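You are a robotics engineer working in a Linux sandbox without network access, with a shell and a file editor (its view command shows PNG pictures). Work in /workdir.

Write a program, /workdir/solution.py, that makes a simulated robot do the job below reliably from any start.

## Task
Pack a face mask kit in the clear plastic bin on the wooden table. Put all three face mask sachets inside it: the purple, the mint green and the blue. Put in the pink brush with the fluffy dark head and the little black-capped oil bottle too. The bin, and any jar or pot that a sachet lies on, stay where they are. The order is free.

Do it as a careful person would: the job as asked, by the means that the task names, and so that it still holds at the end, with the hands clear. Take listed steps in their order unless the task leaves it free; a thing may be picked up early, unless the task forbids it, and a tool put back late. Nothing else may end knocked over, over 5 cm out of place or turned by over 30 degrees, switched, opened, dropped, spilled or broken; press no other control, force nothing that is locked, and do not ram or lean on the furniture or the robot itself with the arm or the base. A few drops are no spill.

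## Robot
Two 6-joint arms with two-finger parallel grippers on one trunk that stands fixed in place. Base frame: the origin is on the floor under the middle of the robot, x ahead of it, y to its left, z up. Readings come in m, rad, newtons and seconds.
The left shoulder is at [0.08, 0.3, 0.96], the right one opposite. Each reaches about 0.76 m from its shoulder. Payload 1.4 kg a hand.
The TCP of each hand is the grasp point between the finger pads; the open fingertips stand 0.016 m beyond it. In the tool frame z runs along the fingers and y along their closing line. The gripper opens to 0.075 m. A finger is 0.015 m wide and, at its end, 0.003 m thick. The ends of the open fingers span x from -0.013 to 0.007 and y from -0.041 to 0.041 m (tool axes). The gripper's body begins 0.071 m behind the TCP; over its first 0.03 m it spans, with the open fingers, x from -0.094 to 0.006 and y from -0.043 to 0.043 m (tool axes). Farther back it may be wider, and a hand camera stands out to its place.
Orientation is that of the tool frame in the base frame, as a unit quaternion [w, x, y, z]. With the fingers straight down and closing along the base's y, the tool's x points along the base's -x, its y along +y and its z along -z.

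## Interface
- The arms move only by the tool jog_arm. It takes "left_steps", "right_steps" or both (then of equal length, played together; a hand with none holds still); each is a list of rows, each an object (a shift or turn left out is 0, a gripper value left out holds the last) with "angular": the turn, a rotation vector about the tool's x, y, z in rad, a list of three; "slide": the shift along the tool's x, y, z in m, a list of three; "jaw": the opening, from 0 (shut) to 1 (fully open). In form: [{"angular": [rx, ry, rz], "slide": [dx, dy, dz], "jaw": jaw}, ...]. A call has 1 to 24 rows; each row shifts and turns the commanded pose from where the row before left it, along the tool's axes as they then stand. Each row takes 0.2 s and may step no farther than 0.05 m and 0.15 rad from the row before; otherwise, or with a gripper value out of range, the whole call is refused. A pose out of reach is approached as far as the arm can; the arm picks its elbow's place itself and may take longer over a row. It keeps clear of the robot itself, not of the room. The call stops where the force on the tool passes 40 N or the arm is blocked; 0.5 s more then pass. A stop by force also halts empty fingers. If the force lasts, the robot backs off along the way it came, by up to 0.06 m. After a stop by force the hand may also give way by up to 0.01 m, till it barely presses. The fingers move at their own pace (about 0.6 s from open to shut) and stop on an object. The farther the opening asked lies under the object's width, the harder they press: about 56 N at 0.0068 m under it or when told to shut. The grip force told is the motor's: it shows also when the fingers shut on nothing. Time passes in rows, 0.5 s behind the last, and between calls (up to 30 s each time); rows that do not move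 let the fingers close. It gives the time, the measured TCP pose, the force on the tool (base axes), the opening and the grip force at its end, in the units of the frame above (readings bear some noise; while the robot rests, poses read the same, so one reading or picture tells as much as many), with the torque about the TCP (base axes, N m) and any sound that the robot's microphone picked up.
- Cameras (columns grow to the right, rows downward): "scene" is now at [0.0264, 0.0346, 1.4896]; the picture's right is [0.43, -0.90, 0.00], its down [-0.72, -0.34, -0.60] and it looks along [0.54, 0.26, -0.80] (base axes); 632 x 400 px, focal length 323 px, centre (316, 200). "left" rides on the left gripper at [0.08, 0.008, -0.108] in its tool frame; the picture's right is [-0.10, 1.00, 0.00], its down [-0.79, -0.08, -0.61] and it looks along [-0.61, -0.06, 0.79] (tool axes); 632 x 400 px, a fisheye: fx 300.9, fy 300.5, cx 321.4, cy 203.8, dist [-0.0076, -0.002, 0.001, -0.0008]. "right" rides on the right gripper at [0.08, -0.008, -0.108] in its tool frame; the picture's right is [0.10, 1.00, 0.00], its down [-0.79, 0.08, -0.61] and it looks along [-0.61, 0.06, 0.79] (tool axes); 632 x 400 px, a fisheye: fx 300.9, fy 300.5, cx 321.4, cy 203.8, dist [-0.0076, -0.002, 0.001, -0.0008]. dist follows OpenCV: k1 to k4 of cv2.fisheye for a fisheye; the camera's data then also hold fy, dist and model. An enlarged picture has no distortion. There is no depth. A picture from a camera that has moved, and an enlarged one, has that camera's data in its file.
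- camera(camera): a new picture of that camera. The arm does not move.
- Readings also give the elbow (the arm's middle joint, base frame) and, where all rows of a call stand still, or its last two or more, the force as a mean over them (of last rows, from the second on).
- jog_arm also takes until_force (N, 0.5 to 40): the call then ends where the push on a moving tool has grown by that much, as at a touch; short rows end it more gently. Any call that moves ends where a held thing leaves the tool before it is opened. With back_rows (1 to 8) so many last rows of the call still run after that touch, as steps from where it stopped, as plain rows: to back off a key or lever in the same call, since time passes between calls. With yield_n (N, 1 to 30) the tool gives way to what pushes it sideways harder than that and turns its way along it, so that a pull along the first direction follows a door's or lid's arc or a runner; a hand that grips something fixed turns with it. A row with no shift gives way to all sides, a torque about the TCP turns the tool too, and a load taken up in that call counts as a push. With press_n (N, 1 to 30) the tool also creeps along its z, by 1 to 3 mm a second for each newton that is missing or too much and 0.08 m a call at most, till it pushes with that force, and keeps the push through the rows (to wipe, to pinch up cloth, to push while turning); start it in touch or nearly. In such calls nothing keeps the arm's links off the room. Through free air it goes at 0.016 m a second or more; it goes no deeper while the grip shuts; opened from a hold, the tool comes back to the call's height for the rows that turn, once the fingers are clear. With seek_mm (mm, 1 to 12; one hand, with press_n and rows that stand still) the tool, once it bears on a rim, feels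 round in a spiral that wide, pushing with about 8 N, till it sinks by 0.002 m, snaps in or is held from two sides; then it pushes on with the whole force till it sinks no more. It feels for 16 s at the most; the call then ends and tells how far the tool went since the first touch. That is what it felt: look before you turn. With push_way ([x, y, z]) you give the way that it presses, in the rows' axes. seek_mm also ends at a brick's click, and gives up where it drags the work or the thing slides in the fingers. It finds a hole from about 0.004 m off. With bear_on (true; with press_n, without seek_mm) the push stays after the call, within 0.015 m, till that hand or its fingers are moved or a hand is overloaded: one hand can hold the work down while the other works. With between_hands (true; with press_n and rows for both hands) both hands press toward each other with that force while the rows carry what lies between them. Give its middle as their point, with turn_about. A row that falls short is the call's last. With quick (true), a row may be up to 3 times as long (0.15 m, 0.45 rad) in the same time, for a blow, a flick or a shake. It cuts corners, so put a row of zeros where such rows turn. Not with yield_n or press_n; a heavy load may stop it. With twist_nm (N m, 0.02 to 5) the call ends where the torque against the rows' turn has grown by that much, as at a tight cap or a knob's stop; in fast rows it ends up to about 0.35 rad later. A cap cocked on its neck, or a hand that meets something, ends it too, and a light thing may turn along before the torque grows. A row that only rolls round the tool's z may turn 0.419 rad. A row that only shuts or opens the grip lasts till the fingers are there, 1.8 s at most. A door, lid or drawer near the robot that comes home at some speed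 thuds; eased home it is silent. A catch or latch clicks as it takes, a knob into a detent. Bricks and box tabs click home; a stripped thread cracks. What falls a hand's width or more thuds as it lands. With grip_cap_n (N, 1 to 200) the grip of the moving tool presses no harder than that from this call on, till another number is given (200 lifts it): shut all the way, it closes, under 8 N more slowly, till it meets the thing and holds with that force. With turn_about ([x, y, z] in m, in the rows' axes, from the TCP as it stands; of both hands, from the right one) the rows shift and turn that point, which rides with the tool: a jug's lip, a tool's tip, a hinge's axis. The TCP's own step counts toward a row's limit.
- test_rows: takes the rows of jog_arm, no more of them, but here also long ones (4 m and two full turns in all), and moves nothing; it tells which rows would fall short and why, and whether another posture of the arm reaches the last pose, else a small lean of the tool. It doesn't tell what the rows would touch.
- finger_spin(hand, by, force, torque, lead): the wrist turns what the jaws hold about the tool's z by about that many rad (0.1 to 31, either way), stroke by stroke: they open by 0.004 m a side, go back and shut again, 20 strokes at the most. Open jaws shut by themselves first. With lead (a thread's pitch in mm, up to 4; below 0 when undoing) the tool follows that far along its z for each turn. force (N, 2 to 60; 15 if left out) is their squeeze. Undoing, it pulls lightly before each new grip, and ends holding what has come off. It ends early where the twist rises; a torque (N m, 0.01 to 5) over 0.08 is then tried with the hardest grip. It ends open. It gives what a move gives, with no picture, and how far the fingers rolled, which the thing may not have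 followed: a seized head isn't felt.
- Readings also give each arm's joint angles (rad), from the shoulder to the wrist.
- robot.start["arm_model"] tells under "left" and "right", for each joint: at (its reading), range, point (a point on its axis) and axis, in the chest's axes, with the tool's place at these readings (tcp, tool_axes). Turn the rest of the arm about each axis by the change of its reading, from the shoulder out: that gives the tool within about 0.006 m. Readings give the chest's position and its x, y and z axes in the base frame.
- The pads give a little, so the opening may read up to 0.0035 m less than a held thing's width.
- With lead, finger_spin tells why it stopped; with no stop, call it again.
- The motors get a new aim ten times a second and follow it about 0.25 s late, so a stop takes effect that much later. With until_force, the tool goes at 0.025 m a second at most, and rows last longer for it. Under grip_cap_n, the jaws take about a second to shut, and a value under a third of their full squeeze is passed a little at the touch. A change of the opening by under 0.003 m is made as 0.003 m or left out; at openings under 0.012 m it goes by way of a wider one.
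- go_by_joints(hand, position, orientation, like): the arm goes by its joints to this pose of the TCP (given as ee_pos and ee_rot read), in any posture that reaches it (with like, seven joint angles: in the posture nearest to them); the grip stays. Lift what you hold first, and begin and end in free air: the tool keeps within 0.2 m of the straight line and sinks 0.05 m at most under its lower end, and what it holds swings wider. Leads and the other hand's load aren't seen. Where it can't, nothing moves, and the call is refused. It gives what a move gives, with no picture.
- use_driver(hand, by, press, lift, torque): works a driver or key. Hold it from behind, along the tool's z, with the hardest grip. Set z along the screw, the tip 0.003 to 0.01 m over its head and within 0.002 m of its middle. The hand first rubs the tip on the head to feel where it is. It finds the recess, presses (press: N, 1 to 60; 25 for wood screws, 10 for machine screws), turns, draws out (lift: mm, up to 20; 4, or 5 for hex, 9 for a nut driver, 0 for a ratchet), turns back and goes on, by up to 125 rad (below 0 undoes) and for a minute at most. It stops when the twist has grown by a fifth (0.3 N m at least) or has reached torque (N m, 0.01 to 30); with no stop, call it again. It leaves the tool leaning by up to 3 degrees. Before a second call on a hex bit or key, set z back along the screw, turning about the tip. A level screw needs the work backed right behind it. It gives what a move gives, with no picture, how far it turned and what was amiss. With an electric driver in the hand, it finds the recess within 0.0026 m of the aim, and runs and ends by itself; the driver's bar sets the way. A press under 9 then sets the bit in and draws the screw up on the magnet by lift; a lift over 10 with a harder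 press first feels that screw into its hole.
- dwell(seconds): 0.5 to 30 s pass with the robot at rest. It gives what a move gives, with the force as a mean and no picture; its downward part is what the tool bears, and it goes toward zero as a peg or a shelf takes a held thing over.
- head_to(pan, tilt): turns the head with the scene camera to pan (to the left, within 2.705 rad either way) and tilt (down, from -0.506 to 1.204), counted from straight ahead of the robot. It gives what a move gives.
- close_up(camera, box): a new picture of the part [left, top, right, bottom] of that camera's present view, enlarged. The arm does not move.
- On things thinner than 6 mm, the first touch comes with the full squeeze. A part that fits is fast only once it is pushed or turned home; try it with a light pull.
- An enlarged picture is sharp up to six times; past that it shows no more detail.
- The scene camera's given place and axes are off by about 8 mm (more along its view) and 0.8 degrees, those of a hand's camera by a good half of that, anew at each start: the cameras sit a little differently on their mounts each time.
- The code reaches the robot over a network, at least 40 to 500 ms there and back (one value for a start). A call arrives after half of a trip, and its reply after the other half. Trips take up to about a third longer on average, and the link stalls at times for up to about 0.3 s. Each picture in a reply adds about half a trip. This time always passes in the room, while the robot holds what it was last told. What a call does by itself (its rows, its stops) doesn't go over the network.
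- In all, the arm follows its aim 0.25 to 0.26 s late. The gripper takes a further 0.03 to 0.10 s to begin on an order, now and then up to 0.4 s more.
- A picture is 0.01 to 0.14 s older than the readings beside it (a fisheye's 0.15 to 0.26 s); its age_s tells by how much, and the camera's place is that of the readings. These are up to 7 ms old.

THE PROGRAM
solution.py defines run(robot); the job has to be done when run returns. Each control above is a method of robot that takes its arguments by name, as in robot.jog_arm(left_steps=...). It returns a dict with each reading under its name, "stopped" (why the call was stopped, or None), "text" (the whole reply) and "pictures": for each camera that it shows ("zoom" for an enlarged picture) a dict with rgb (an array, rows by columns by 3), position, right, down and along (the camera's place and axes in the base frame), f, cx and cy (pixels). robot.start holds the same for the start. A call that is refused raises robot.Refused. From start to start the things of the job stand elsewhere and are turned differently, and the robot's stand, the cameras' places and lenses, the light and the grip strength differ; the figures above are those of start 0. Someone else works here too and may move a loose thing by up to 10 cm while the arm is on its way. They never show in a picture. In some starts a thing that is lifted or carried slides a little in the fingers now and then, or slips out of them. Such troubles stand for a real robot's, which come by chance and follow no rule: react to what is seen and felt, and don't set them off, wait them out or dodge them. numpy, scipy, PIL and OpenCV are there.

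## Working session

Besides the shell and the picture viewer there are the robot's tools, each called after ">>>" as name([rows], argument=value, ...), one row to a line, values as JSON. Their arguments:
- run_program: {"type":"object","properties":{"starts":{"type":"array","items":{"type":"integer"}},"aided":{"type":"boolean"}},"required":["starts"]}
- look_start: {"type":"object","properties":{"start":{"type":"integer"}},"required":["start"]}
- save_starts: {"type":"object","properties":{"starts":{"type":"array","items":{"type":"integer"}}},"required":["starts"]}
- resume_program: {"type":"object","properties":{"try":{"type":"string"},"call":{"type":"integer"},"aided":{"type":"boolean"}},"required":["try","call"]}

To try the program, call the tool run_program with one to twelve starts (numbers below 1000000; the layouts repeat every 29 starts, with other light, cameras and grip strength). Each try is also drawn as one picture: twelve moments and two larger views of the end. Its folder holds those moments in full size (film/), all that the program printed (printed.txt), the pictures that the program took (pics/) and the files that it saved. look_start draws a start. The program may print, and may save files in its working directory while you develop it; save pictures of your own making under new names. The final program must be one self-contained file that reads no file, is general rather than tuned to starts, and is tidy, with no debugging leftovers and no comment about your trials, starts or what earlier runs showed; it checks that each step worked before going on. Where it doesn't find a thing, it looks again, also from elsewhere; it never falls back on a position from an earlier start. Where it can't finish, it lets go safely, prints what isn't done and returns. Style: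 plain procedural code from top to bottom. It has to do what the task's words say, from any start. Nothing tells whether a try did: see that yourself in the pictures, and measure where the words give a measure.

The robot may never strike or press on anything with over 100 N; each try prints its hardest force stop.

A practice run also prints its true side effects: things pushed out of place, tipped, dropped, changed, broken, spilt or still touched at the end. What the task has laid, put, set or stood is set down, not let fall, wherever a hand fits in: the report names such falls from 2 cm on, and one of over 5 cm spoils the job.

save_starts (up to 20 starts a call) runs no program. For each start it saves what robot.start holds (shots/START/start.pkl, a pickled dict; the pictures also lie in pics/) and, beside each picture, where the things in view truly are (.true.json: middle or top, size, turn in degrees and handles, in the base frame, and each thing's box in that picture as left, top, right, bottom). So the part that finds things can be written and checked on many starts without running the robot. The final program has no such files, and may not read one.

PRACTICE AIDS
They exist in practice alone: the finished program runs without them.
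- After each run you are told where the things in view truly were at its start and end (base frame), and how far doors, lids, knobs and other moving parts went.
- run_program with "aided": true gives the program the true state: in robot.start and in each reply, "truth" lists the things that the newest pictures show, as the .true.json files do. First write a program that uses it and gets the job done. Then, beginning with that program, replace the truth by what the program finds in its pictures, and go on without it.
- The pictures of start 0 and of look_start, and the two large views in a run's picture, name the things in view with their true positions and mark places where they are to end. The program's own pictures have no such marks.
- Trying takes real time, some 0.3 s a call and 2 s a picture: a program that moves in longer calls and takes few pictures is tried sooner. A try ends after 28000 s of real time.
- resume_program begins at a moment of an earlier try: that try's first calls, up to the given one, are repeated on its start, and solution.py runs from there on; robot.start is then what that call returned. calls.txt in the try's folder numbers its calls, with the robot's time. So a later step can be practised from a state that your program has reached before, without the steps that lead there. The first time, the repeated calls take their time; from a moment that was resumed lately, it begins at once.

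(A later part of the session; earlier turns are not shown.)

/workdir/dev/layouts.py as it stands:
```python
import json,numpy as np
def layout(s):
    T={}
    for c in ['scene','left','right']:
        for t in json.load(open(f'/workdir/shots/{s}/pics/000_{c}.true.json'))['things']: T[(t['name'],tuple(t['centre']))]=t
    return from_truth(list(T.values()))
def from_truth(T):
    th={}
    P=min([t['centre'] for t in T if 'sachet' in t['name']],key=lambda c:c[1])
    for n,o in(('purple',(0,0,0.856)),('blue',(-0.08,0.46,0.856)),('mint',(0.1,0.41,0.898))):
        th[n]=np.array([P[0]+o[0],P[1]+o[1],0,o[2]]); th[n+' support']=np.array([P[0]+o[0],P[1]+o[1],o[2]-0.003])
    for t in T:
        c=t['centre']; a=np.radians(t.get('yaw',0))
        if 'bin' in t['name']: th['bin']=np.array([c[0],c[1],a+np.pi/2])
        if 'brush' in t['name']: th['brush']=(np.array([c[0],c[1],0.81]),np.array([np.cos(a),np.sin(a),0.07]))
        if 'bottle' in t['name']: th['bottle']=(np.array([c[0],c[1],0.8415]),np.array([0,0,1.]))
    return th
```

```bash
cd /workdir && cat src/50_plan.py src/45_solids_see.py
```

```text
# ---------------------------------------------------------------- planning for sachets

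PINCH_DEPTH = 0.015      # from the sachet's edge to the TCP
PINCH_GAP = 0.034
RELEASE_GAP = 0.016
FREE_LENGTH = 2 * SACHET_HALF[0] - PINCH_DEPTH
DROOP = 0.6


def pinch_axes(skew, sign):
    """Tool axes in the frame (along, across, face) of the sachet's held end."""
    z = heading(skew)
    return np.column_stack([np.cross(sign * UP, z), sign * UP, z])


def hanging(pitch):
    """Points (ahead, up) along a sachet that hangs from a pinch of this pitch."""
    t = (np.arange(8) + 0.5) / 8
    angle = pitch + (np.pi / 2 - pitch) * DROOP * (1 - (1 - t) ** 3)
    return np.cumsum(np.column_stack([np.cos(angle), -np.sin(angle)]), 0) * FREE_LENGTH / 8


def pick_path(sachet, end, pitch, grip):
    """Tool poses: above, before the edge, at the pinch, peeling off, lifted."""
    skew, sign, offset = grip
    level = frame(sachet[2] + end)
    axes = frame(sachet[2] + end, pitch) @ pinch_axes(skew, sign)
    pinch = np.array([sachet[0], sachet[1], sachet[3]]) + level @ [PINCH_DEPTH - SACHET_HALF[0], offset, 0.002]
    back = -0.05 * level @ heading(skew / 2)
    lifted = 0.018 * level[:, 0] + (0.035 - hanging(pitch)[-1, 1]) * UP
    tcp = pinch + np.array([back + 0.085 * UP, back, 0 * back, 0.006 * level[:, 0] + 0.05 * UP, lifted])
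    return tcp, np.array([axes] * len(tcp))


def bottle_corner(end):
    """The signs (ahead, left) of the bin's corner in which the bottle stands, seen from one end; else zeros."""
    if "bottle" in S["things"] and S["things"]["bottle"][1][2] > 0.7 and in_bin(S["things"]["bottle"][0]):
        x, y, yaw = S["things"]["bin"]
        return np.sign(local(S["things"]["bottle"][0], x, y, yaw + end))
    return np.zeros(2)


def lay_path(end, flip, twist, first_pitch, last_pitch, height, grip):
    """Tool poses: over the bin, past the rim, far end on the floor, draping (3), drawn out.

    The hanging end passes the rim twisted, which leaves it more room at both sides.
    """
    skew, sign, offset = grip
    x, y, yaw = S["things"]["bin"]
    floor = stack_top() + 0.003
    shift = np.interp(bottle_corner(end)[0], [-1, 0, 1], [0.006, 0.0, -0.019])
    tip = hanging(first_pitch)[-1]
    first = np.array([0.066 + shift - tip[0], floor - tip[1]])
    last = np.array([-0.052 + shift + 0.5 * (height - 0.035), floor + height])
    steps = [(0.035, twist, -tip[0], z - tip[1], first_pitch) for z in (BIN_TOP + 0.035, BIN_TOP - 0.022)]
    for t in (0.0, 1 / 3, 2 / 3, 1.0):
        u, z = first + (last - first) * [np.sin(t * np.pi / 2), t]
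        steps.append((0.0, 0.0, u, z, first_pitch + (last_pitch - first_pitch) * t))
    steps.append((0.0, 0.0, last[0] - 0.006, last[1] + 0.06, last_pitch))
    held = np.diag([1.0, flip, flip]) @ pinch_axes(skew, sign)
    tcp = [[x, y, 0] + pivot * heading(yaw + end) + frame(yaw + end + turn) @ [u, flip * offset, z]
           for pivot, turn, u, z, _ in steps]
    return np.array(tcp), np.array([frame(yaw + end + turn, pitch) @ held for _, turn, _, _, pitch in steps])


def best_lay(hand, grip):
    """The cheapest way to lay a sachet in this grip: its cost and its parameters."""
    def cheapest(ways, part):
        tcp, axes = map(np.array, zip(*[lay_path(*way, grip) for way in ways]))
        cost = tightness(*rate(hand, tcp[:, part], axes[:, part], RELEASE_GAP))
        cost += [1.5 * (flip < 0) + 0.5 * (abs(twist) < 0.6) + 0.3 * (first < 0.7) + 0.3 * abs(last - 1.15)
                 + 40 * (height - 0.032) for _, flip, twist, first, last, height in ways]
        return [(cost[i], ways[i]) for i in np.argsort(cost)]

    drapes = cheapest(list(itertools.product((0, np.pi), (1, -1), [0.75], np.radians([35, 55]),
                                             np.radians([55, 66, 77]), (0.032, 0.044, 0.056))), slice(2, None))
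    ways = []
    for _, (end, flip, _, *drape) in drapes[:10]:
        ahead, left = bottle_corner(end)
        ways += [(end, flip, twist, *drape) for twist in (-0.75, 0.75, -0.45, 0.45) if ahead <= 0 or twist * left > 0]
    return cheapest(ways, slice(None))[0]


def plan_sachet(name, limit=np.inf):
    """The hand, the grip and the way of picking with which a sachet is best taken and laid."""
    sachet = S["things"][name]
    grips = list(itertools.product(np.radians([-45, -30, -15, 0, 15, 30, 45]), (1, -1),
                                   (-0.03, -0.015, 0.0, 0.015, 0.03)))
    picks = list(itertools.product((0, np.pi), np.radians([13, 19, 25, 31, 37, 43])))
    tcp, axes = map(np.array, zip(*[pick_path(sachet, *pick, grip) for grip in grips for pick in picks]))
    effort = np.array([(skew / 0.7) ** 2 + 0.5 * (offset / 0.03) ** 2 + 1.2 * ((pitch - 0.22) / 0.4) ** 2
                       for skew, _, offset in grips for _, pitch in picks])
    options = []
    for hand in SIDE:
        room, margin = rate(hand, tcp, axes, PINCH_GAP, skip=(name, name + " support"))
        cost = (tightness(room, margin) + effort).reshape(len(grips), -1)
        options += [(row.min(), hand, grip, picks[row.argmin()]) for grip, row in zip(grips, cost)]
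    best = (limit, None, None, None)
    for cost, hand, grip, pick in sorted(options, key=lambda option: option[0]):
        if cost + 0.4 >= best[0]:
            break
        best = min(best, (cost + best_lay(hand, grip)[0], hand, grip, pick), key=lambda option: option[0])
    return best


# ---------------------------------------------------------------- seeing the brush and the bottle

def marks(lengths, radius, first, last, count):
    """Points (along, sideways, towards the camera) on arcs round an axis; angles in degrees."""
    angles = np.radians(np.linspace(first, last, count))
    return np.array([[s, radius * np.sin(a), radius * np.cos(a)] for s in lengths for a in angles])


HANDLE, TUFT, LABEL = np.linspace(-0.072, 0.0, 10), np.linspace(0.054, 0.076, 4), np.linspace(-0.032, -0.004, 5)
# For each thing: a colour, its weight, points that have it and points that have not.
TEMPLATES = {
    "brush": [("pink", 0.5, marks(HANDLE, 0.007, -35, 35, 3), marks(HANDLE, 0.0105, -90, 90, 2)),
              ("pink", 0.2, marks([-0.083, -0.08, 0.002, 0.005], 0.002, 0, 0, 1),
               marks([-0.096, -0.093, 0.013, 0.016], 0.002, 0, 0, 1)),
              ("tuft", 0.3, marks(TUFT, 0.012, -50, 50, 3), marks([0.02, 0.03, -0.11, -0.13], 0.008, -20, 20, 2))],
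    "bottle": [("black", 0.65, np.vstack([marks([0.027], 0.009, -90, 90, 7), marks([0.039], 0.009, 0, 330, 12)]),
                np.vstack([marks([0.021], 0.0155, -90, 90, 7), marks([0.044], 0.0155, 90, 270, 7)])),
               ("label", 0.35, marks(LABEL, 0.016, -50, 50, 5), marks(LABEL, 0.021, -90, 90, 2))]}


def add_solid_colours(cam):
    """Give a picture maps, from 0 to 1, of the colours of the brush and the bottle."""
    small = cv2.resize(np.clip(cam["light"], 0, 255).astype(np.uint8), None, fx=0.25, fy=0.25,
                       interpolation=cv2.INTER_AREA)
    around = cv2.medianBlur(cv2.dilate(small, np.ones((5, 5), np.uint8)), 31)
    light = cam["light"] / (cv2.resize(around, cam["light"].shape[::-1]).astype(np.float32) + 1)
    red, blue = cam["tint"][..., 0], cam["tint"][..., 1]

    def ramp(value, low, high):
        return np.clip((value - low) / (high - low), 0, 1).astype(np.float32)

    cam["pink"] = ramp(red, 0.19, 0.27) * ramp(red, 0.6, 0.5) * ramp(np.abs(blue - PINK[1]), 0.24, 0.14) \
        * ramp(light, 0.3, 0.45)
    cam["tuft"] = ramp(light, 0.62, 0.45) * ramp(red, 0.0, 0.1) * ramp(blue, -0.35, -0.2)
    cam["black"] = ramp(light, 0.56, 0.4) * ramp(red, 0.2, 0.1)
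    cam["label"] = ramp(blue, -0.2, -0.08) * np.maximum(ramp(light, 0.45, 0.7), ramp(blue, 0.15, 0.3))


def likeness(cam, name, middles, axes):
    """From about 0 to 1: how well the picture shows the brush or the bottle at each of these poses."""
    side = np.cross(axes, middles - cam["position"]) + 1e-9
    side /= np.linalg.norm(side, axis=1, keepdims=True)
    frames = np.stack([axes, side, np.cross(axes, side)], 1)
    score = 0
    for colour, weight, *groups in TEMPLATES[name]:
        for sign, points in zip((1, -1), groups):
            pixels = project(cam, middles[:, None] + points @ frames)
            seen = read_at(cam["free"], pixels) > 0
            values = np.where(seen, read_at(cam[colour], pixels), 0.5)
            score = score + sign * weight * np.average(values, 1, np.where(seen, 1.0, 0.4))
    return score


def resting(name, x, y, yaw, rest, standing):
    """Middles and axes of the brush or the bottle as it rests on a surface."""
    if standing:
        return np.stack([x, y, 0 * x + rest + BOTTLE_HEIGHT / 2], -1), 0 * heading(yaw) + UP
    height, slope = (0.01, 0.065) if name == "brush" else (BOTTLE_RADIUS, 0.0)
    return np.stack([x, y, 0 * x + rest + height], -1), heading(yaw) + slope * UP


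def fit_solid(cam, name, guess, rest):
    """Fit the brush or the bottle near a guess (middle, axis): its likeness and its pose."""
    middle, axis = guess
    standing = axis[2] > 0.7
    pose = np.array([middle[0], middle[1], np.arctan2(axis[1], axis[0])])
    steps = np.array(list(itertools.product(range(-4, 5), range(-4, 5), [0] if standing else range(-3, 4))), float)
    for size in (0.003, 0.001):
        trials = pose + steps * [size, size, 15 * size]
        score = likeness(cam, name, *resting(name, *trials.T, rest, standing))
        pose = trials[score > score.max() - 0.02].mean(0)
    return score.max(), resting(name, *pose, rest, standing)


def solid_guesses(cam, name):
    """Poses in which a pink patch could be the brush's handle, or a black one the bottle's cap."""
    mask = opened(cam["pink" if name == "brush" else "black"] * cam["free"] > 0.5, 2)
    for pixels in blobs(cv2.morphologyEx(mask, cv2.MORPH_CLOSE, np.ones((5, 5))), 30):
        points = on_plane(cam, pixels, TABLE + 0.012)
        x, y, _ = points.mean(0)
        axis = np.linalg.svd(points - points.mean(0), full_matrices=False)[2][0]
        length = np.ptp(points @ axis)
        if name == "brush" and 0.03 < length < 0.2:
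            yaw = np.repeat(np.arctan2(axis[1], axis[0]) + np.array([0, np.pi]), 17)
            out = np.tile(np.linspace(0.0, 0.08, 17), 2)
            yield resting(name, x + out * np.cos(yaw), y + out * np.sin(yaw), yaw, TABLE, False)
        elif name == "bottle" and 0.015 < length < 0.08:
            yaw = np.radians(np.arange(0, 360, 10))
            yield resting(name, x - 0.0325 * np.cos(yaw), y - 0.0325 * np.sin(yaw), yaw, TABLE, False)
            cap = on_plane(cam, pixels.mean(0)[None], TABLE + 0.074)
            yield resting(name, cap[:, 0], cap[:, 1], yaw[:1], TABLE, True)


def on_wood(cam, point):
    """Whether the table's top shows round a point."""
    ring = project(cam, np.r_[point[:2], TABLE] + 0.04 * heading(np.linspace(0, 2 * np.pi, 24)))
    return (np.linalg.norm(read_at(cam["tint"], ring) - WOOD, axis=1) < 0.17).mean() > 0.3


def see_on_table(cam, name):
    """The best sighting of the brush or the bottle on the table: its likeness and its pose."""
    add_solid_colours(cam)
    sightings = [(0.0, None)]
    for middles, axes in solid_guesses(cam, name):
        score = likeness(cam, name, middles, axes)
        best = score.argmax()
        if score[best] > 0.25 and in_reach(middles[best]) and on_wood(cam, middles[best]):
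            sightings.append(fit_solid(cam, name, (middles[best], axes[best]), TABLE))
    return max(sightings, key=lambda sighting: sighting[0])


def see_in_bin(cam, name):
    """The best sighting of the brush or the bottle in the bin: its likeness and its pose."""
    add_solid_colours(cam)
    cam["label"] *= 1 - np.max([colour_map(cam, sachet) for sachet in TINTS], 0)
    half = 0.04 if name == "brush" else 0.085
    grid = np.dstack(np.meshgrid(np.arange(-half, half, 0.004), np.arange(-0.06, 0.06, 0.004))).reshape(-1, 2)
    x, y, _ = placed(grid, *S["things"]["bin"], 0).T
    ways = [(yaw, False) for yaw in np.radians(range(0, 360, 6))] + [(0.0, True)] * (name == "bottle")
    sightings = []
    for yaw, standing in ways:
        middles, axes = resting(name, x, y, 0 * x + yaw, stack_top(), standing)
        score = likeness(cam, name, middles, axes)
        sightings.append((score.max() + 0.08 * standing, (middles[score.argmax()], axes[score.argmax()])))
    return fit_solid(cam, name, max(sightings, key=lambda sighting: sighting[0])[1], stack_top())
```

```bash
cd /workdir && cat src/40_see.py
```

```text
# ---------------------------------------------------------------- cameras

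# Colours as (log red/green, log blue/green).
TINTS = {"blue": np.array([-0.165, 0.23]), "mint": np.array([-0.18, 0.0]), "purple": np.array([0.125, 0.215])}
GREY = np.array([-0.06, 0.01])
WOOD = np.array([0.053, -0.285])
PINK = np.array([0.34, 0.18])
SACHET_EDGE, SACHET_NORMAL = outline(*SACHET_HALF, 0.012)


def project(cam, points):
    d = points - cam["position"]
    x, y, z = d @ cam["right"], d @ cam["down"], d @ cam["along"]
    if "dist" in cam:
        r = np.hypot(x, y) + 1e-9
        angle = np.arctan2(r, z)
        scale = angle * np.polyval(np.r_[cam["dist"][::-1], 1], angle ** 2) / r
    else:
        scale = 1 / np.maximum(z, 1e-3)
    return np.stack([cam["cx"] + cam["f"] * x * scale, cam["cy"] + cam.get("fy", cam["f"]) * y * scale], -1)


def rays(cam, pixels):
    x = (pixels[..., 0] - cam["cx"]) / cam["f"]
    y = (pixels[..., 1] - cam["cy"]) / cam.get("fy", cam["f"])
    z = np.ones_like(x)
    if "dist" in cam:
        angle = r = np.hypot(x, y) + 1e-9
        for _ in range(4):
            angle = r / np.polyval(np.r_[cam["dist"][::-1], 1], angle ** 2)
        x, y, z = x * np.sin(angle) / r, y * np.sin(angle) / r, np.cos(angle)
    d = np.stack([x, y, z], -1) @ np.array([cam["right"], cam["down"], cam["along"]])
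    return d / np.linalg.norm(d, axis=-1, keepdims=True)


def on_plane(cam, pixels, z):
    d = rays(cam, np.asarray(pixels, float))
    return cam["position"] + d * ((z - cam["position"][2]) / np.minimum(d[..., 2], -1e-3))[..., None]


def read_at(image, pixels):
    flat = pixels.reshape(-1 if pixels.ndim > 2 else 1, pixels.shape[-2], 2).astype(np.float32)
    return cv2.remap(image, flat[..., 0], flat[..., 1], cv2.INTER_LINEAR).reshape(pixels.shape[:-1] + image.shape[2:])


def shifted(cam, shift, turn, about):
    return dict(cam, position=about + shift + turn @ (cam["position"] - about),
                **{axis: turn @ cam[axis] for axis in ("right", "down", "along")})


def remounted(cam, fix):
    """The camera moved by a shift and a turn that are given in its own axes."""
    axes = np.column_stack([cam["right"], cam["down"], cam["along"]])
    return shifted(cam, axes @ fix[:3], rot(axes @ fix[3:]), cam["position"])


def arm_corrected(hand, cam, q, fix):
    """A hand camera where it really is: fix holds joint offsets, a shift and the mount's error."""
    (p0, p1), (a, b) = chain(hand, np.array([q, q + fix[:6]]))[:2]
    return shifted(remounted(cam, fix[9:]), p1 - p0 + fix[6:9], b @ a.T, p0)


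def colour_cast(tints):
    """The shift of colours that best explains a wide picture's grey room and wooden table."""
    edges = np.arange(-0.35, 0.351, 0.005), np.arange(-0.22, 0.221, 0.005)
    votes = sum(weight * np.sqrt(cv2.GaussianBlur(np.histogram2d(*(tints - colour).T, edges)[0], (0, 0), 6))
                for colour, weight in ((GREY, 1.0), (WOOD, 0.7)))
    return np.array([edge[i] + 0.0025 for edge, i in zip(edges, np.unravel_index(votes.argmax(), votes.shape))])


def developed(picture, camera):
    """A picture with its brightness and its colours, freed of the camera's cast."""
    cam = dict(picture)
    logs = np.log(cv2.GaussianBlur(cam["rgb"].astype(np.float32), (0, 0), 1.2) + 1)
    tint = logs[..., [0, 2]] - logs[..., 1:2]
    cam["light"] = np.exp(logs).mean(2)
    if camera not in S["cast"]:
        S["cast"][camera] = colour_cast(tint[cam["light"] > 30])
    cam["tint"] = (tint - S["cast"][camera]).astype(np.float32)
    cam["free"] = np.ones(cam["light"].shape, np.uint8)
    return cam


def aim_head(point):
    d = np.asarray(point) - [0.0, 0.0, 1.49]
    tilt = np.clip(np.arctan2(-d[2], np.hypot(d[0], d[1])), 0.3, 1.15)
    S["robot"].head_to(pan=float(np.arctan2(d[1], d[0])), tilt=float(tilt))
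    S["view"] = developed(S["robot"].camera(camera="scene")["pictures"]["scene"], "scene")


def zoom(point, half, raw=False):
    """An enlarged head picture that reaches half (m) above and below a point."""
    for turned in (False, True):
        view = S["view"]
        height, width = view["light"].shape
        u, v = project(view, np.asarray(point))
        b = max(half * view["f"] / max((point - view["position"]) @ view["along"], 0.2), height / 12)
        a = b * width / height
        if turned or (0.8 * b < u < width - 0.8 * b and 0.8 * b < v < height - 0.8 * b):
            break
        aim_head(point)
    a, b = min(a, width / 2), min(b, height / 2)
    u, v = np.clip(u, a, width - a), np.clip(v, b, height - b)
    box = [int(u - a), int(v - b), int(u + a), int(v + b)]
    cam = developed(S["robot"].close_up(camera="scene", box=box)["pictures"]["zoom"], "scene")
    return cam if raw else remounted(cam, S["head_fix"])


def hand_picture(hand, raw=False):
    """A picture of the hand's camera at rest, with the gripper and the lens's rim masked."""
    S["reading"] = S["robot"].dwell(seconds=0.5)
    cam = developed(S["robot"].camera(camera=hand)["pictures"][hand], hand)
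    tcp, axes = chain(hand, joints(hand))[:2]
    spheres = hand_spheres(gap_of(hand))
    for side in (1, -1):
        finger = spheres[(spheres[:, 3] == 0) & (side * spheres[:, 1] > 0), :3]
        inner = finger * [1, 0, 1] + [0, side * gap_of(hand) / 2, 0]
        pixels = project(cam, tcp + np.vstack([finger, inner]) @ axes.T)
        cv2.fillConvexPoly(cam["free"], cv2.convexHull(pixels.astype(np.int32)), 0)
    body = np.array(list(itertools.product((0.007, -0.1), (-0.05, 0.0, 0.05), (-0.068, -0.1))))
    cv2.fillConvexPoly(cam["free"], cv2.convexHull(project(cam, tcp + body @ axes.T).astype(np.int32)), 0)
    v, u = np.indices(cam["free"].shape)
    cam["free"][rays(cam, np.dstack([u, v])) @ cam["along"] < 0.5] = 0
    cam["free"] = cv2.erode(cam["free"], np.ones((25, 25), np.uint8))
    return cam if raw else arm_corrected(hand, cam, joints(hand), S["arm_fix"][hand])


def blobs(mask, least=20):
    """The pixel lists of a mask's connected parts, the largest first."""
    count, labels, stats, _ = cv2.connectedComponentsWithStats(mask.astype(np.uint8))
    order = sorted(range(1, count), key=lambda i: -stats[i, cv2.CC_STAT_AREA])
    return [np.argwhere(labels == i)[:, ::-1] for i in order[:40] if stats[i, cv2.CC_STAT_AREA] >= least]


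def opened(mask, size=3):
    return cv2.morphologyEx(mask.astype(np.uint8), cv2.MORPH_OPEN, np.ones((size, size), np.uint8))


def in_reach(point):
    return 0.2 < point[0] < 0.95 and min(np.linalg.norm((point - shoulder(hand))[:2]) for hand in SIDE) < 0.85


# ---------------------------------------------------------------- seeing sachets

def colour_map(cam, name):
    """From 0 to 1: how much more a pixel looks like this sachet than like anything else."""
    others = [tint for key, tint in TINTS.items() if key != name] + [GREY, WOOD, (GREY + WOOD) / 2, PINK]
    own = np.linalg.norm(cam["tint"] - TINTS[name], axis=2)
    other = np.min([np.linalg.norm(cam["tint"] - tint, axis=2) for tint in others], 0)
    value = np.clip(0.5 + (other - own) / 0.08, 0, 1) * np.clip((0.25 - own) / 0.05, 0, 1)
    return (value * (cam["light"] > 20)).astype(np.float32)


def sachet_edges(cam, inside, sachet, reach):
    """Look for the sachet's edge across its expected outline: indices, pixels found, normals."""
    expected = project(cam, placed(SACHET_EDGE, *sachet))
    along = project(cam, placed(SACHET_EDGE + 0.002 * SACHET_NORMAL[:, ::-1] * [1, -1], *sachet)) - expected
    along /= np.linalg.norm(along, axis=1, keepdims=True) + 1e-9
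    normal = along[:, ::-1] * [1, -1]
    outward = project(cam, placed(SACHET_EDGE + 0.002 * SACHET_NORMAL, *sachet)) - expected
    normal *= np.sign((normal * outward).sum(1))[:, None]
    steps = np.arange(-reach - 4, reach + 4.1, 0.5)
    across = expected[:, None] + steps[:, None] * normal[:, None]
    colour, within = [np.mean([read_at(image, across + k * along[:, None]) for k in range(-2, 3)], 0)
                      for image in (cam["rgb"].astype(np.float32), inside)]
    slope = np.linalg.norm(cv2.filter2D(colour, -1, np.float32([[-1, -2, -3, -3, -2, 0, 2, 3, 3, 2, 1]])), axis=2)
    leaving = within[:, 1:-15] - within[:, 15:-1]
    rows = np.arange(len(expected))
    j = (slope[:, 8:-8] * np.clip(leaving, 0, 1)).argmax(1)
    good = leaving[rows, j] > 0.35
    j += 8
    for _ in range(3):
        j += np.argmax([slope[rows, j - 1], slope[rows, j], slope[rows, j + 1]], 0) - 1
    a, b, c = slope[rows, j - 1], slope[rows, j], slope[rows, j + 1]
    offset = steps[j] + 0.5 * np.clip(0.5 * (a - c) / np.minimum(a - 2 * b + c, -1e-6), -1, 1)
    found = expected + offset[:, None] * normal
    good &= read_at(cv2.erode(cam["free"], np.ones((9, 9), np.uint8), borderValue=0), found) > 0
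    return np.flatnonzero(good), found[good], normal[good]


def edge_misfit(cam, sachet, edges):
    index, found, normal = edges
    return ((project(cam, placed(SACHET_EDGE[index], *sachet)) - found) * normal).sum(1)


def fit_sachet(cam, name, guess, height_play):
    """Fit the sachet's outline: (x, y, yaw, z), the share of the outline that fits, the edges."""
    inside = colour_map(cam, name)
    pose, play = np.array(guess, float), np.array([0.05, 0.05, 0.5, height_play])
    for reach in (20, 8, 3, 2):
        edges = sachet_edges(cam, inside, pose, reach)
        fit = least_squares(lambda p: np.r_[edge_misfit(cam, p, edges), (p - guess) / play], pose,
                            loss="soft_l1" if reach > 8 else "cauchy", f_scale=max(reach / 4, 0.7),
                            x_scale=[0.01, 0.01, 0.1, min(height_play, 0.01)])
        pose = fit.x
    return pose, (np.abs(fit.fun[:-4]) < 1.5).sum() / len(SACHET_EDGE), edges


def sachet_guesses(cam, name, z):
    """Rough poses of the patches in this sachet's colour, the likeliest first."""
    guesses = []
    mask = cv2.morphologyEx(opened(colour_map(cam, name) * cam["free"] > 0.5), cv2.MORPH_CLOSE, np.ones((5, 5)))
    for pixels in blobs(mask, 60):
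        points = on_plane(cam, pixels, z)
        (x, y), (a, b), angle = cv2.minAreaRect(points[:, :2].astype(np.float32))
        misfit = abs(np.log((max(a, b) + 1e-6) / 0.158)) + abs(np.log((min(a, b) + 1e-6) / 0.115))
        if misfit < 1.2 and in_reach(np.array([x, y, z])):
            guesses.append((misfit, np.array([x, y, np.radians(angle + 90 * (b > a)), z])))
    return [pose for _, pose in sorted(guesses, key=lambda guess: guess[0])]


def find_sachet(name, cam, raw=False):
    """Find a sachet in a wide picture and measure it in an enlarged one: pose, picture, edges."""
    z = np.mean(SACHET_HEIGHTS)
    for rough in sachet_guesses(cam, name, z)[:3]:
        close = zoom(rough[[0, 1, 3]], 0.11, raw)
        for guess in sachet_guesses(close, name, z)[:1]:
            pose, share, edges = fit_sachet(close, name, guess, 0.1)
            if share > 0.6 and TABLE - 0.04 < pose[3] < TABLE + 0.15:
                return pose, close, edges
    return None


# ---------------------------------------------------------------- calibration

def calibrate_head(sightings):
    """Fit the head camera's mount and the sachets' poses to the sachets' known size and heights."""
    start = np.array([pose for pose, _, _ in sightings.values()])
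    spread = np.array([0.005, 0.005, 0.008, 0.01, 0.01, 0.01])

    def fit(poses, height_play):
        def misfit(x):
            now = x[6:].reshape(-1, 4)
            parts = [edge_misfit(remounted(cam, x[:6]), pose, edges)
                     for pose, (_, cam, edges) in zip(now, sightings.values())]
            return np.concatenate(parts + [0.3 * x[:6] / spread, (now[:, 3] - poses[:, 3]) / height_play])
        return least_squares(misfit, np.r_[np.zeros(6), poses.ravel()], loss="soft_l1", f_scale=0.5, x_scale=0.01).x

    poses = fit(start, 1.0)[6:].reshape(-1, 4)
    levels = np.array(SACHET_HEIGHTS + (TABLE + SACHET_THICK / 2,))
    common = min(np.arange(-0.03, 0.03, 0.001),
                 key=lambda dz: np.abs(poses[:, 3:] + dz - levels).min(1).sum() + 0.3 * abs(dz))
    poses[:, 3] = levels[np.abs(poses[:, 3:] + common - levels).argmin(1)]
    x = fit(poses, 1e-5)
    S["head_fix"] = x[:6]
    for name, pose in zip(sightings, x[6:].reshape(-1, 4)):
        S["things"][name] = pose
        if pose[3] > TABLE + 0.02:
            S["things"][name + " support"] = pose[[0, 1, 3]] - 0.003 * UP


def match_sachets(hand, raw):
    """Match the known sachets' outlines in a hand picture whose camera may be degrees off."""
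    cam = arm_corrected(hand, raw, joints(hand), S["arm_fix"][hand])
    tcp = tool(hand)[0]
    sachets = {name: S["things"][name] for name in TINTS if name in S["things"]}
    maps = {name: colour_map(cam, name) * cam["free"] for name in sachets}

    def moved(x):
        return shifted(cam, x[:3], rot(x[3:]), tcp)

    def overlap(x):
        trial = moved(x)
        return sum(read_at(maps[name], project(trial, placed(SACHET_EDGE + d * SACHET_NORMAL, *pose))).sum() * sign
                   for name, pose in sachets.items() for d, sign in ((-0.006, 1), (-0.02, 1), (0.006, -1)))

    turns = np.arange(-0.15, 0.151, 0.015)
    x = max((np.r_[0, 0, 0, a * cam["right"] + b * cam["down"]] for a in turns for b in turns), key=overlap)
    for reach in (12, 6, 3, 2):
        seen = [(pose, sachet_edges(moved(x), maps[name], pose, reach)) for name, pose in sachets.items()]
        seen = [(pose, edges) for pose, edges in seen if len(edges[0]) > 25]
        if not seen:
            break
        x = least_squares(lambda x: np.concatenate([edge_misfit(moved(x), *pair) for pair in seen]
                                                   + [x[:3] / 0.03, x[3:] / 0.15]),
                          x, loss="cauchy", f_scale=max(reach / 4, 0.7), x_scale=[0.01] * 3 + [0.05] * 3).x
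    return seen


def fit_arm(hand):
    """Fit joint offsets, shift and camera mount to all of this arm's views; gives the median misfit."""
    spread = np.array([0.02, 0.03, 0.03, 0.08, 0.04, 0.05] + [0.02] * 3 + [0.003, 0.003, 0.005] + [0.006] * 3)

    def misfit(x):
        parts = [x]
        for raw, q, seen in S["views"][hand]:
            cam = arm_corrected(hand, raw, q, x * spread)
            parts += [edge_misfit(cam, *pair)[::3] for pair in seen]
        return np.concatenate(parts)

    x = least_squares(misfit, S["arm_fix"][hand] / spread, loss="soft_l1", f_scale=2.0, max_nfev=15).x
    fit = least_squares(misfit, x, loss="cauchy", f_scale=1.5, max_nfev=15)
    S["arm_fix"][hand] = fit.x * spread
    return np.median(np.abs(fit.fun[len(spread):]))


def viewing_postures(hand, count, rng):
    """Joint readings, as unlike each other as can be, from which the hand camera sees a sachet."""
    targets = np.array([S["things"][name][[0, 1, 3]] for name in TINTS if name in S["things"]])
    n = 4000
    axes = rot(rng.uniform(-1.3, 1.3, (n, 1)) * UP) @ rot(rng.uniform(1.85, np.pi, (n, 1)) * [0, 1, 0]) \
        @ rot(rng.uniform(-np.pi, np.pi, (n, 1)) * UP)
    look = np.einsum("nij,nj->ni", axes, np.column_stack([np.full(n, -0.28), rng.uniform(-0.4, 0.4, n), np.ones(n)]))
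    look /= np.linalg.norm(look, axis=1, keepdims=True)
    tcp = targets[rng.integers(len(targets), size=n)] - look * rng.uniform(0.23, 0.3, (n, 1)) - axes @ [0.08, 0, -0.108]
    q, margin = solve(hand, tcp, axes)
    spheres = hand_spheres(FULL_GAP)
    lowest = (tcp[:, 2:] + axes[:, 2] @ spheres[:, :3].T - spheres[:, 3]).min(1)
    q = q[(margin > 0.12) & (look[:, 2] < -0.55) & (lowest > SACHET_HEIGHTS[1] + 0.04) & (tcp[:, 2] < 1.08)]
    chosen = []
    for _ in range(min(count, len(q))):
        apart = np.min([np.linalg.norm((q - other) * [1.5, 1.5, 1, 1, 1, 0.5], axis=1)
                        for other in chosen or [q.mean(0)]], 0)
        chosen.append(q[apart.argmax()])
    return chosen


def calibrate_arm(hand):
    """Look at the sachets from many postures until the arm's errors are known."""
    rng = np.random.default_rng(0)
    for count in (8, 5, 5):
        postures = viewing_postures(hand, count, rng)
        while postures:
            nearest = np.argmin([np.abs(q - joints(hand)).max() for q in postures])
            swing(hand, postures.pop(nearest), room=0.04)
            raw = hand_picture(hand, raw=True)
            seen = match_sachets(hand, raw)
            if seen:
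                S["views"][hand].append((raw, joints(hand), seen))
        if len(S["views"][hand]) >= 6 and fit_arm(hand) < 1.2:
            return
    raise Failed(f"the {hand} arm could not be calibrated")


# ---------------------------------------------------------------- seeing the bin

def ridge_maps(cam):
    """Second derivatives of the picture, scaled so that the bin's thin dark lines stand out."""
    red = cam["rgb"][..., 0].astype(np.float32)
    sigma = max(0.9, 0.0016 * cam["f"] / 0.8)
    smooth = cv2.GaussianBlur(red, (0, 0), sigma) / (cv2.GaussianBlur(red, (0, 0), 8 * sigma) + 5)
    return np.dstack([cv2.Sobel(smooth, -1, *order, ksize=3) * sigma ** 2 / 4 for order in ((2, 0), (1, 1), (0, 2))])


def plane_ridges(cam, maps, points):
    """At points of a level plane: quadratic forms that give the curvature across a line of any heading."""
    pixels = project(cam, points)
    (xu, xv), (yu, yv) = [np.moveaxis(project(cam, points + d) - pixels, -1, 0) for d in 0.002 * np.eye(3)[:2]]
    uu, uv, vv = np.moveaxis(read_at(maps, pixels), -1, 0)
    pairs = ((xu, xv, xu, xv), (xu, xv, yu, yv), (yu, yv, yu, yv))
    curve = [uu * av * bv - uv * (au * bv + av * bu) + vv * au * bu for au, av, bu, bv in pairs]
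    return np.float32(curve), np.float32([au * bu + av * bv for au, av, bu, bv in pairs])


def line_strength(curve, metric, yaw):
    """From -1 to 1: how much of a dark line runs through each point in this heading."""
    mix = np.float32([np.cos(yaw) ** 2, np.sin(2 * yaw), np.sin(yaw) ** 2])
    return np.tanh(np.tensordot(mix, curve, 1) / (0.03 * np.tensordot(mix, metric, 1) + 1e-9))


def bin_sides(cam, maps, pose):
    """The line strength on each of the rim's and the foot's four sides."""
    strengths = []
    for shape, z in ((BIN_RIM, BIN_TOP - 0.001), (BIN_FOOT, TABLE + 0.0015)):
        points, normals = outline(*shape, 0.004)
        forms = plane_ridges(cam, maps, placed(points, *pose, z))
        lines = line_strength(*forms, pose[2]), line_strength(*forms, pose[2] + np.pi / 2)
        strengths += [lines[side[1] == 0][(normals == side).all(1)].mean() for side in ((1, 0), (0, 1), (-1, 0), (0, -1))]
    return np.array(strengths)


def search_bin(cam, middle, radius, yaws):
    """The best fit of the bin's rim and foot round a place: pose and the strength of its rim."""
    maps, step = ridge_maps(cam), 0.002
    cells = np.arange(-radius - 0.11, radius + 0.11, step)
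    grid = np.dstack(np.meshgrid(cells, cells))
    levels = []
    for shape, z, weight in ((BIN_RIM, BIN_TOP - 0.001, 1), (BIN_FOOT, TABLE + 0.0015, 0.5)):
        levels.append((shape, weight, *plane_ridges(cam, maps, placed(grid, middle[0], middle[1], 0, z))))
    found = []
    for yaw in yaws:
        score = 0
        turned = (placed(grid, -cells[0], -cells[0], yaw, 0)[..., :2] / step).astype(np.float32)
        for (half_x, half_y, corner), weight, curve, metric in levels:
            for axis, (half, length) in enumerate(((half_y, half_x), (half_x, half_y))):
                line = read_at(line_strength(curve, metric, yaw + axis * np.pi / 2), turned)
                size = 2 * int((length - corner) / step) + 1
                line = cv2.blur(cv2.dilate(line, np.ones((1, 2) if axis else (2, 1))), (1, size) if axis else (size, 1))
                a, b = [np.roll(line, sign * round(half / step), axis) for sign in (1, -1)]
                score = score + weight * (a + b + 2 * np.minimum(a, b))
        score[np.hypot(grid[..., 0], grid[..., 1]) > radius] = -9
        best = np.unravel_index(score.argmax(), score.shape)
        found.append((score[best], np.r_[placed(grid[best], middle[0], middle[1], yaw, 0)[:2], yaw]))
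    results = []
    for _, pose in sorted(found, key=lambda pair: -pair[0])[:3]:
        fit = minimize(lambda p: -bin_sides(cam, maps, p) @ ([1] * 4 + [0.5] * 4), pose, method="Nelder-Mead",
                       options={"initial_simplex": pose + np.vstack([np.zeros(3), np.diag([0.002, 0.002, 0.02])]),
                                "xatol": 2e-4, "fatol": 1e-3})
        results.append((fit.fun, fit.x))
    pose = min(results, key=lambda pair: pair[0])[1]
    return pose, np.sort(bin_sides(cam, maps, pose)[:4])


def find_bin(cam):
    """Find the bin in a wide picture and measure it in an enlarged one."""
    middle = on_plane(cam, np.array(cam["light"].shape[::-1]) / 2, BIN_TOP)
    rough = search_bin(cam, middle, 0.36, np.radians(np.arange(0, 180, 3)))[0]
    return measure_bin(rough)


def measure_bin(rough):
    """The bin's pose and the enlarged picture that shows it, if it is near this rough pose."""
    close = zoom(np.r_[rough[:2], TABLE + 0.04], 0.15)
    pose, sides = search_bin(close, rough, 0.03, rough[2] + np.radians(np.arange(-12, 13, 2)))
    return (pose, close) if sides[1] > 0.55 else None
```

```bash
cd /workdir && cat dev/wrap.py build.sh exp.sh t29.py; cat o1.txt o2.txt | head -40; ls; ls runs 2>/dev/null | tail -5
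```

```text
# ---- development only: log calls and truth
import pickle as _pickle, time as _time, traceback as _tb
_LOG=[]
_out=open('log.txt','w')
def note(*a):
    _out.write(' '.join((np.array2string(v,precision=4,suppress_small=True,max_line_width=400) if isinstance(v,np.ndarray) else f'{v:.4g}' if isinstance(v,float) else str(v)) for v in a)+'\n'); _out.flush()
class _Spy:
    def __init__(s,r): s._r=r; s.start=r.start; s.Refused=r.Refused; s.n=0; s.last={}
    def __getattr__(s,k):
        f=getattr(s._r,k)
        def g(**kw):
            r=f(**kw); s.n+=1
            st=[fr.name for fr in _tb.extract_stack()[:-1]]; st=st[st.index('run')+1:] if 'run' in st else st
            _LOG.append((s.n,k,'>'.join(st[-5:]),{a:b for a,b in r.items() if a not in('pictures','text')}))
            ex=[l for l in r['text'].split('\n') if not l.startswith(('left_','right_','clock','chest','head','left joints','right joints','taken')) and 'times; it has' not in l]
            if ex or r['stopped']: note(f'#{s.n}',k,'>'.join(st[-4:]),r.get('clock'),r['stopped'],ex)
            return r
        return g
def _trace(name,show=lambda a,r:r):
    f=globals().get(name)
    if f is None: return
    def g(*a,**k):
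        r=f(*a,**k); note(f'#{S["robot"].n}',name,[v for v in a if isinstance(v,str)],np.array2string(np.array(r),precision=4,suppress_small=True) if isinstance(r,(float,np.ndarray)) else _fmt(show(a,r))); return r
    globals()[name]=g
def _fmt(v):
    if isinstance(v,(tuple,list)): return '('+', '.join(map(_fmt,v))+')'
    if isinstance(v,dict): return '{'+', '.join(f'{k}:{_fmt(x)}' for k,x in v.items() if k not in('points',))+'}'
    if isinstance(v,np.ndarray): return np.array2string(v,precision=4,suppress_small=True,max_line_width=400) if v.size<20 else '[..]'
    return f'{v:.4g}' if isinstance(v,float) else str(v)
_trace('fit_arm',lambda a,r:(r,))
_trace('fit_sachet',lambda a,r:r[:2])
for _n in ('search_bin','see_on_table','see_in_bin','best_lay_','plan_sachet','plan_solid','floor_change','still_there','survey','make_way','overhang','held_pose','see_loose_sachet'): _trace(_n)
_trace('take_solid'); _trace('take_sachet')
def _finit(s,*a):
    Exception.__init__(s,*a); note(f'#{S["robot"].n} FAILED',*a,'in','>'.join([f.name for f in _tb.extract_stack()[:-1]][-4:]))
Failed.__init__=_finit
_run=run
def run(robot):
    spy=_Spy(robot); t=_time.process_time()
    try: _run(spy)
    except Exception: note(_tb.format_exc()); raise
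    finally:
        note('cpu',_time.process_time()-t,'fix',_fmt(S.get('arm_fix')),_fmt(S.get('head_fix')))
        _pickle.dump((robot.start.get('truth'),_LOG,{k:v for k,v in S.items() if k in('arm_fix','head_fix','things','cast','packed')}),open('log.pkl','wb'))

#!/bin/bash
cd /workdir; cat src/*.py > solution.py
[ "$1" = final ] || cat dev/wrap.py >> solution.py
python3 -m py_compile solution.py && wc -l solution.py
#!/bin/bash
# usage: exp.sh run_for_state experiment.py
cd /workdir; cat src/*.py > solution.py
python3 - "$1" >> solution.py <<'P'
import pickle,sys,numpy as np
St=pickle.load(open(f'runs/{sys.argv[1]}/log.pkl','rb'))[2]
np.set_printoptions(precision=8,floatmode='maxprec')
print('\nfrom numpy import array, float32\n_ST=',repr({k:St[k] for k in('arm_fix','head_fix','cast')}))
print('''
def restore(robot,things):
    S.clear()
    S.update(robot=robot, reading=robot.start, things=things, packed=set(), taken={}, doubted={}, views={h: [] for h in SIDE}, **_ST)
    S["reading"]=robot.dwell(seconds=0.5)
def report(hand,label=''):
    p,A=tool(hand)
    note(label,'tcp',p,'z',A[:,2],'x',A[:,0],'gap',gap_of(hand))
    for t in S["reading"].get('truth',[]):
        if ('sachet' in t['name'] or 'bin' in t['name']) and np.linalg.norm(np.array(t['centre'])-p)<0.14:
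            note('     ',t['name'][-6:],t['centre'],t.get('corners',(t.get('yaw'),t.get('tilt'))),t.get('top_z'))
''')
P
cat "$2" dev/wrap.py >> solution.py; python3 -m py_compile solution.py
import glob,time,sys
for f in sorted(glob.glob('src/*.py')): exec(open(f).read())
exec(open('dev/layouts.py').read())
for s in map(int,sys.argv[1:]):
    S.update(things=layout(s),packed=set(),arm_fix={h:np.zeros(15) for h in SIDE}); o=f'{s:2d}'; t=time.time()
    for n in ['bottle',*TINTS,'brush']:
        if n in TINTS:
            c,h,g,pick=plan_sachet(n)
            if h is None: o+=f' | {n} NONE'
            else:
                lc,w=best_lay(h,g); o+=f' | {h[0]} {c:.1f}/{lc:.1f} {"far" if bottle_corner(w[0])[0]>0 else "near"} f{w[1]} h{w[5]*1e3:.0f}'
            del S['things'][n]
        else:
            st=n=='bottle'; places=bin_places(n); c,h,g=plan_solid(n,places)
            if st: o+=' '+str([round(float(c),1) for _,c in places[::12]])
            if h is None: o+=f' | {n} NONE'; continue
            tc,yaw=best_take(h,n,g); tcp,axes=take_path(n,yaw,g); lc,pl,roll=best_set_down(h,solid_load(n,g,tcp[3],axes[3]),places)
            o+=f' | {h[0]} {c:.1f}/{lc:.1f} lean{np.degrees(g[0]):.0f} sh{g[2]} uv {pl[0]*1e3:.0f},{pl[1]*1e3:.0f} {np.degrees(pl[2]):.0f}'
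            S['things'][n]=pose_in_bin(n,pl,st)
        S['packed'].add(n)
    print(o,'%.0fs'%(time.time()-t),flush=True)
 0 [3.5, 1.4, 0.0, 1.3] | l 2.1/1.3 lean30 sh0.033 uv -72,42 0 | l 0.7/0.5 near f1 h32 | l 0.5/0.5 near f1 h44 | l 0.9/0.5 near f1 h44 | l 0.6/0.2 lean15 sh0.0 uv 0,0 30 53s
 1 [4.0, 0.0, 5.4, 0.5] | l 6.2/5.4 lean30 sh0.033 uv 72,42 270 | l 3.1/1.9 near f1 h32 | l 2.2/1.5 near f1 h56 | l 3.6/3.0 near f-1 h56 | l 2.9/2.5 lean15 sh0.0 uv 0,-15 170 118s
 2 [1.5, 2.3, 0.8, 0.0] | r 1.6/1.2 lean15 sh0.033 uv -72,-42 0 | r 0.6/0.5 near f1 h32 | l 1.0/0.3 near f1 h32 | r 0.6/0.5 near f1 h44 | l 0.6/0.2 lean-15 sh0.0 uv 0,0 150 52s
 3 [1.6, 7.7, 1.7, 0.0] | l 2.1/1.3 lean30 sh0.033 uv -72,-42 0 | l 1.0/0.5 near f1 h32 | l 0.5/0.3 near f1 h32 | l 0.5/0.2 near f1 h32 | l 1.1/0.7 lean-15 sh0.0 uv 0,0 330 73s
 4 [1.1, 2.4, 0.0, 3.9] | l 2.6/1.5 lean42 sh0.033 uv -72,42 90 | l 2.0/0.5 near f1 h44 | l 1.0/0.3 near f1 h32 | r 1.2/1.0 far f1 h56 | l 2.1/1.6 lean-15 sh0.0 uv 0,15 200 103s
 5 [1.1, 0.0, 2.5, 1.3] | l 2.1/1.3 lean30 sh0.033 uv 72,-42 180 | l 0.9/0.5 near f1 h32 | l 0.6/0.5 near f1 h44 | l 0.5/0.5 near f1 h44 | l 0.9/0.2 lean-28 sh0.0 uv 0,0 30 107s
15 [1.6, 0.0, 1.9, 0.8] | l 2.2/1.4 lean30 sh0.033 uv 72,-42 90 | l 0.7/0.5 near f1 h32 | l 0.8/0.3 near f1 h32 | l 0.3/0.2 near f1 h32 | l 0.9/0.2 lean28 sh0.0 uv 0,0 30 51s
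16 [1.4, 0.0, 0.7, 1.1] | r 1.7/1.3 lean15 sh0.033 uv 72,-42 180 | l 1.3/0.5 near f1 h44 | l 1.2/0.5 near f1 h44 | r 1.0/0.5 near f1 h44 | l 0.6/0.2 lean15 sh0.0 uv 0,0 30 60s
17 [1.7, 1.4, 0.0, 0.4] | l 2.1/1.3 lean30 sh0.033 uv -72,42 0 | l 2.4/0.6 near f1 h44 | l 0.5/0.3 near f1 h32 | l 0.5/0.5 near f1 h44 | l 0.2/0.2 lean0 sh0.0 uv 0,0 30 52s
18 [0.5, 0.0, 0.8, 1.1] | r 2.1/1.3 lean30 sh0.033 uv 72,-42 180 | l 0.8/0.5 near f1 h32 | l 0.8/0.3 near f1 h32 | l 1.2/0.6 near f1 h44 | l 1.1/1.1 lean0 sh0.0 uv 0,15 200 58s
19 [1.8, 3.5, 1.1, 0.0] | r 2.1/1.3 lean30 sh0.033 uv -72,-42 0 | r 1.2/0.5 near f1 h32 | l 1.1/1.0 near f1 h44 | r 0.3/0.2 near f1 h32 | l 3.3/2.3 lean-40 sh0.0 uv 0,15 190 100s
20 [3.4, 1.3, 0.0, 3.0] | l 1.6/1.2 lean15 sh0.033 uv -72,42 0 | l 1.0/0.6 near f1 h44 | l 0.6/0.4 near f1 h32 | l 0.5/0.5 near f1 h44 | l 0.9/0.2 lean-28 sh0.0 uv 0,0 210 93s
21 [0.5, 0.0, 1.3, 2.3] | r 2.1/1.3 lean30 sh0.033 uv 72,-42 180 | l 1.9/0.6 near f1 h44 | l 0.6/0.3 near f1 h32 | r 0.9/0.8 near f1 h44 | l 1.1/1.1 lean0 sh0.0 uv 0,15 200 103s
__pycache__
build.sh
bv.py
cal.pkl
dev
ends.py
exp.sh
m.png
m0.png
m1.png
m2.png
mk20.sh
mk21.sh
mont.py
o.txt
o1.txt
o2.txt
pics
pv.py
runs
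shots
solution.py
src
start0
summ.py
t.py
t10.py
t11.py
t12.py
t13.py
t14.py
t15.py
t16.py
t17.py
t18.py
t19.py
t2.py
t20.py
t21.py
t22.py
t23.py
t24.py
t25.py
t26.py
t27.py
t28.py
t29.py
t3.py
t4.py
t5.py
t6.py
t7.py
t8.py
t8b.py
t9.py
tr.py
tr2.py
tr3.py
023_start6010
023_start6048
023_start6086
023_start6117
023_start6147
```

```bash
cd /workdir && cat t23.py; python3 t23.py 023_start5830 2>&1 | tail -50; cat dev/layouts.py | head -30
```

```text
import sys,pickle,numpy as np,glob
G={}; exec(''.join(open(f).read() for f in sorted(glob.glob('src/*.py'))),G); S=G['S']
np.set_printoptions(precision=1,suppress=True,linewidth=200)
for run in sys.argv[1:]:
    T0,L,St=pickle.load(open(f'runs/{run}/log.pkl','rb')); S.update(St); print(run)
    for n,k,st,r in L:
        if 'set_solid_down' in st and k=='jog_arm' or 'creep' in st:
            S['reading']=r; h='left' if np.abs(G['joints']('left')-G['PARK']['left']).max()>0.2 else 'right'
            p,A=G['tool'](h); print(n,st[-45:],h,p*1000,'gap %.1f'%(1000*r[h+'_finger_gap']),np.array(r[h+'_contact_force']))
023_start5830
120 set_solid_down>carry>swing>follow>jog right [372.4 -95.6 963.3] gap 30.4 [4.1 2.7 0.3]
122 deliver>set_solid_down>straight>follow>jog right [ 377.9 -100.1  875.2] gap 30.4 [0.6 1.4 1.8]
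123 set_solid_down>settle>straight>follow>jog right [ 373.6 -101.8  866.6] gap 30.4 [0.2 0.4 1.1]
124 e_solid>deliver>set_solid_down>creep_down>jog right [ 373.2 -102.   859.2] gap 30.4 [0.3 0.2 0.6]
125 e_solid>deliver>set_solid_down>creep_down>jog right [ 372.4 -102.4  851.8] gap 30.4 [-2.3 -1.1  1.4]
126 e_solid>deliver>set_solid_down>creep_down>jog right [ 372.  -102.7  846.3] gap 30.4 [ 0.1 -0.4  2.4]
127 e_solid>deliver>set_solid_down>creep_down>jog right [ 372.5 -101.5  844.6] gap 30.4 [0.6 0.  0.7]
128 e_solid>deliver>set_solid_down>creep_down>jog right [ 372.8 -102.2  842. ] gap 30.4 [0.2 0.5 1.5]
129 e_solid>deliver>set_solid_down>creep_down>jog right [ 372.8 -101.3  841.3] gap 30.4 [ 0.4 -0.2  1.3]
130 e_solid>deliver>set_solid_down>creep_down>jog right [ 372.2 -101.7  839.7] gap 30.4 [0.7 0.6 1.6]
131 move_solid>deliver>set_solid_down>set_gap>jog right [ 372.7 -101.6  839.4] gap 46.5 [-1.3 -0.1  0.7]
132 deliver>set_solid_down>straight>follow>jog right [ 371.3 -102.9  952.7] gap 46.5 [ 0.1 -0.5 -3.2]
172 set_solid_down>carry>swing>follow>jog left [633.9 164.2 981.9] gap 12.5 [-5.1  1.7 -0.9]
175 deliver>set_solid_down>straight>follow>jog left [634.9 157.  874.4] gap 12.5 [-0.9 -0.2 -0.1]
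176 set_solid_down>settle>straight>follow>jog left [633.9 155.1 868.7] gap 12.5 [-7.4  2.4 -1.1]
177 set_solid_down>settle>straight>follow>jog left [633.5 156.4 865.9] gap 12.5 [ 5.3 -1.   1. ]
178 set_solid_down>settle>straight>follow>jog left [632.7 156.6 864.6] gap 12.5 [ 5.  -1.2 -0.2]
179 e_solid>deliver>set_solid_down>creep_down>jog left [630.1 157.1 857.9] gap 12.5 [ 0.  -0.2 -0.5]
180 e_solid>deliver>set_solid_down>creep_down>jog left [631.9 156.7 858.4] gap 12.5 [ 4.3 -0.8  1.1]
181 e_solid>deliver>set_solid_down>creep_down>jog left [631.8 156.8 855.3] gap 12.5 [2.5 0.3 1. ]
182 e_solid>deliver>set_solid_down>creep_down>jog left [631.8 156.7 852.3] gap 12.5 [ 1.7 -0.9  0.9]
183 move_solid>deliver>set_solid_down>set_gap>jog left [632.  157.2 852.2] gap 24.4 [0.  0.1 1.4]
184 deliver>set_solid_down>straight>follow>jog left [631.  157.4 966.5] gap 24.4 [ 1.8 -0.2 -0.6]
197 set_solid_down>carry>swing>follow>jog left [625.  183.1 988.5] gap 30.4 [ 7.1 -1.8  2.4]
201 deliver>set_solid_down>straight>follow>jog left [632.7 182.7 887.9] gap 30.4 [-1.1 -0.1  1.1]
202 set_solid_down>settle>straight>follow>jog left [627.4 182.5 876.8] gap 30.4 [-2.3  0.7  1.3]
203 set_solid_down>settle>straight>follow>jog left [626.5 184.  877.1] gap 30.4 [-7.8  1.6 -1.5]
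204 set_solid_down>settle>straight>follow>jog left [629.1 182.8 881.3] gap 30.4 [-6.   1.6 -2.5]
205 e_solid>deliver>set_solid_down>creep_down>jog left [631.4 183.3 880.5] gap 30.4 [ 2.  -0.6  0.8]
206 e_solid>deliver>set_solid_down>creep_down>jog left [630.7 184.6 875. ] gap 30.4 [-1.7  0.1  1.1]
207 e_solid>deliver>set_solid_down>creep_down>jog left [630.2 183.5 865.5] gap 30.4 [-3.4  0.7  1.6]
208 e_solid>deliver>set_solid_down>creep_down>jog left [630.2 184.8 864. ] gap 30.4 [ 0.3 -0.4  1.2]
209 e_solid>deliver>set_solid_down>creep_down>jog left [630.5 184.7 860.7] gap 30.4 [-0.4  0.   1.6]
210 move_solid>deliver>set_solid_down>set_gap>jog left [630.6 184.7 859.6] gap 46.2 [-0.7  0.1  0.9]
211 deliver>set_solid_down>straight>follow>jog left [628.3 183.7 970. ] gap 46.2 [-4.5  0.5 -1.6]
import json,numpy as np
def layout(s):
    T={}
    for c in ['scene','left','right']:
        for t in json.load(open(f'/workdir/shots/{s}/pics/000_{c}.true.json'))['things']: T[(t['name'],tuple(t['centre']))]=t
    return from_truth(list(T.values()))
def from_truth(T):
    th={}
    P=min([t['centre'] for t in T if 'sachet' in t['name']],key=lambda c:c[1])
    for n,o in(('purple',(0,0,0.856)),('blue',(-0.08,0.46,0.856)),('mint',(0.1,0.41,0.898))):
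        th[n]=np.array([P[0]+o[0],P[1]+o[1],0,o[2]]); th[n+' support']=np.array([P[0]+o[0],P[1]+o[1],o[2]-0.003])
    for t in T:
        c=t['centre']; a=np.radians(t.get('yaw',0))
        if 'bin' in t['name']: th['bin']=np.array([c[0],c[1],a+np.pi/2])
        if 'brush' in t['name']: th['brush']=(np.array([c[0],c[1],0.81]),np.array([np.cos(a),np.sin(a),0.07]))
        if 'bottle' in t['name']: th['bottle']=(np.array([c[0],c[1],0.8415]),np.array([0,0,1.]))
    return th
```

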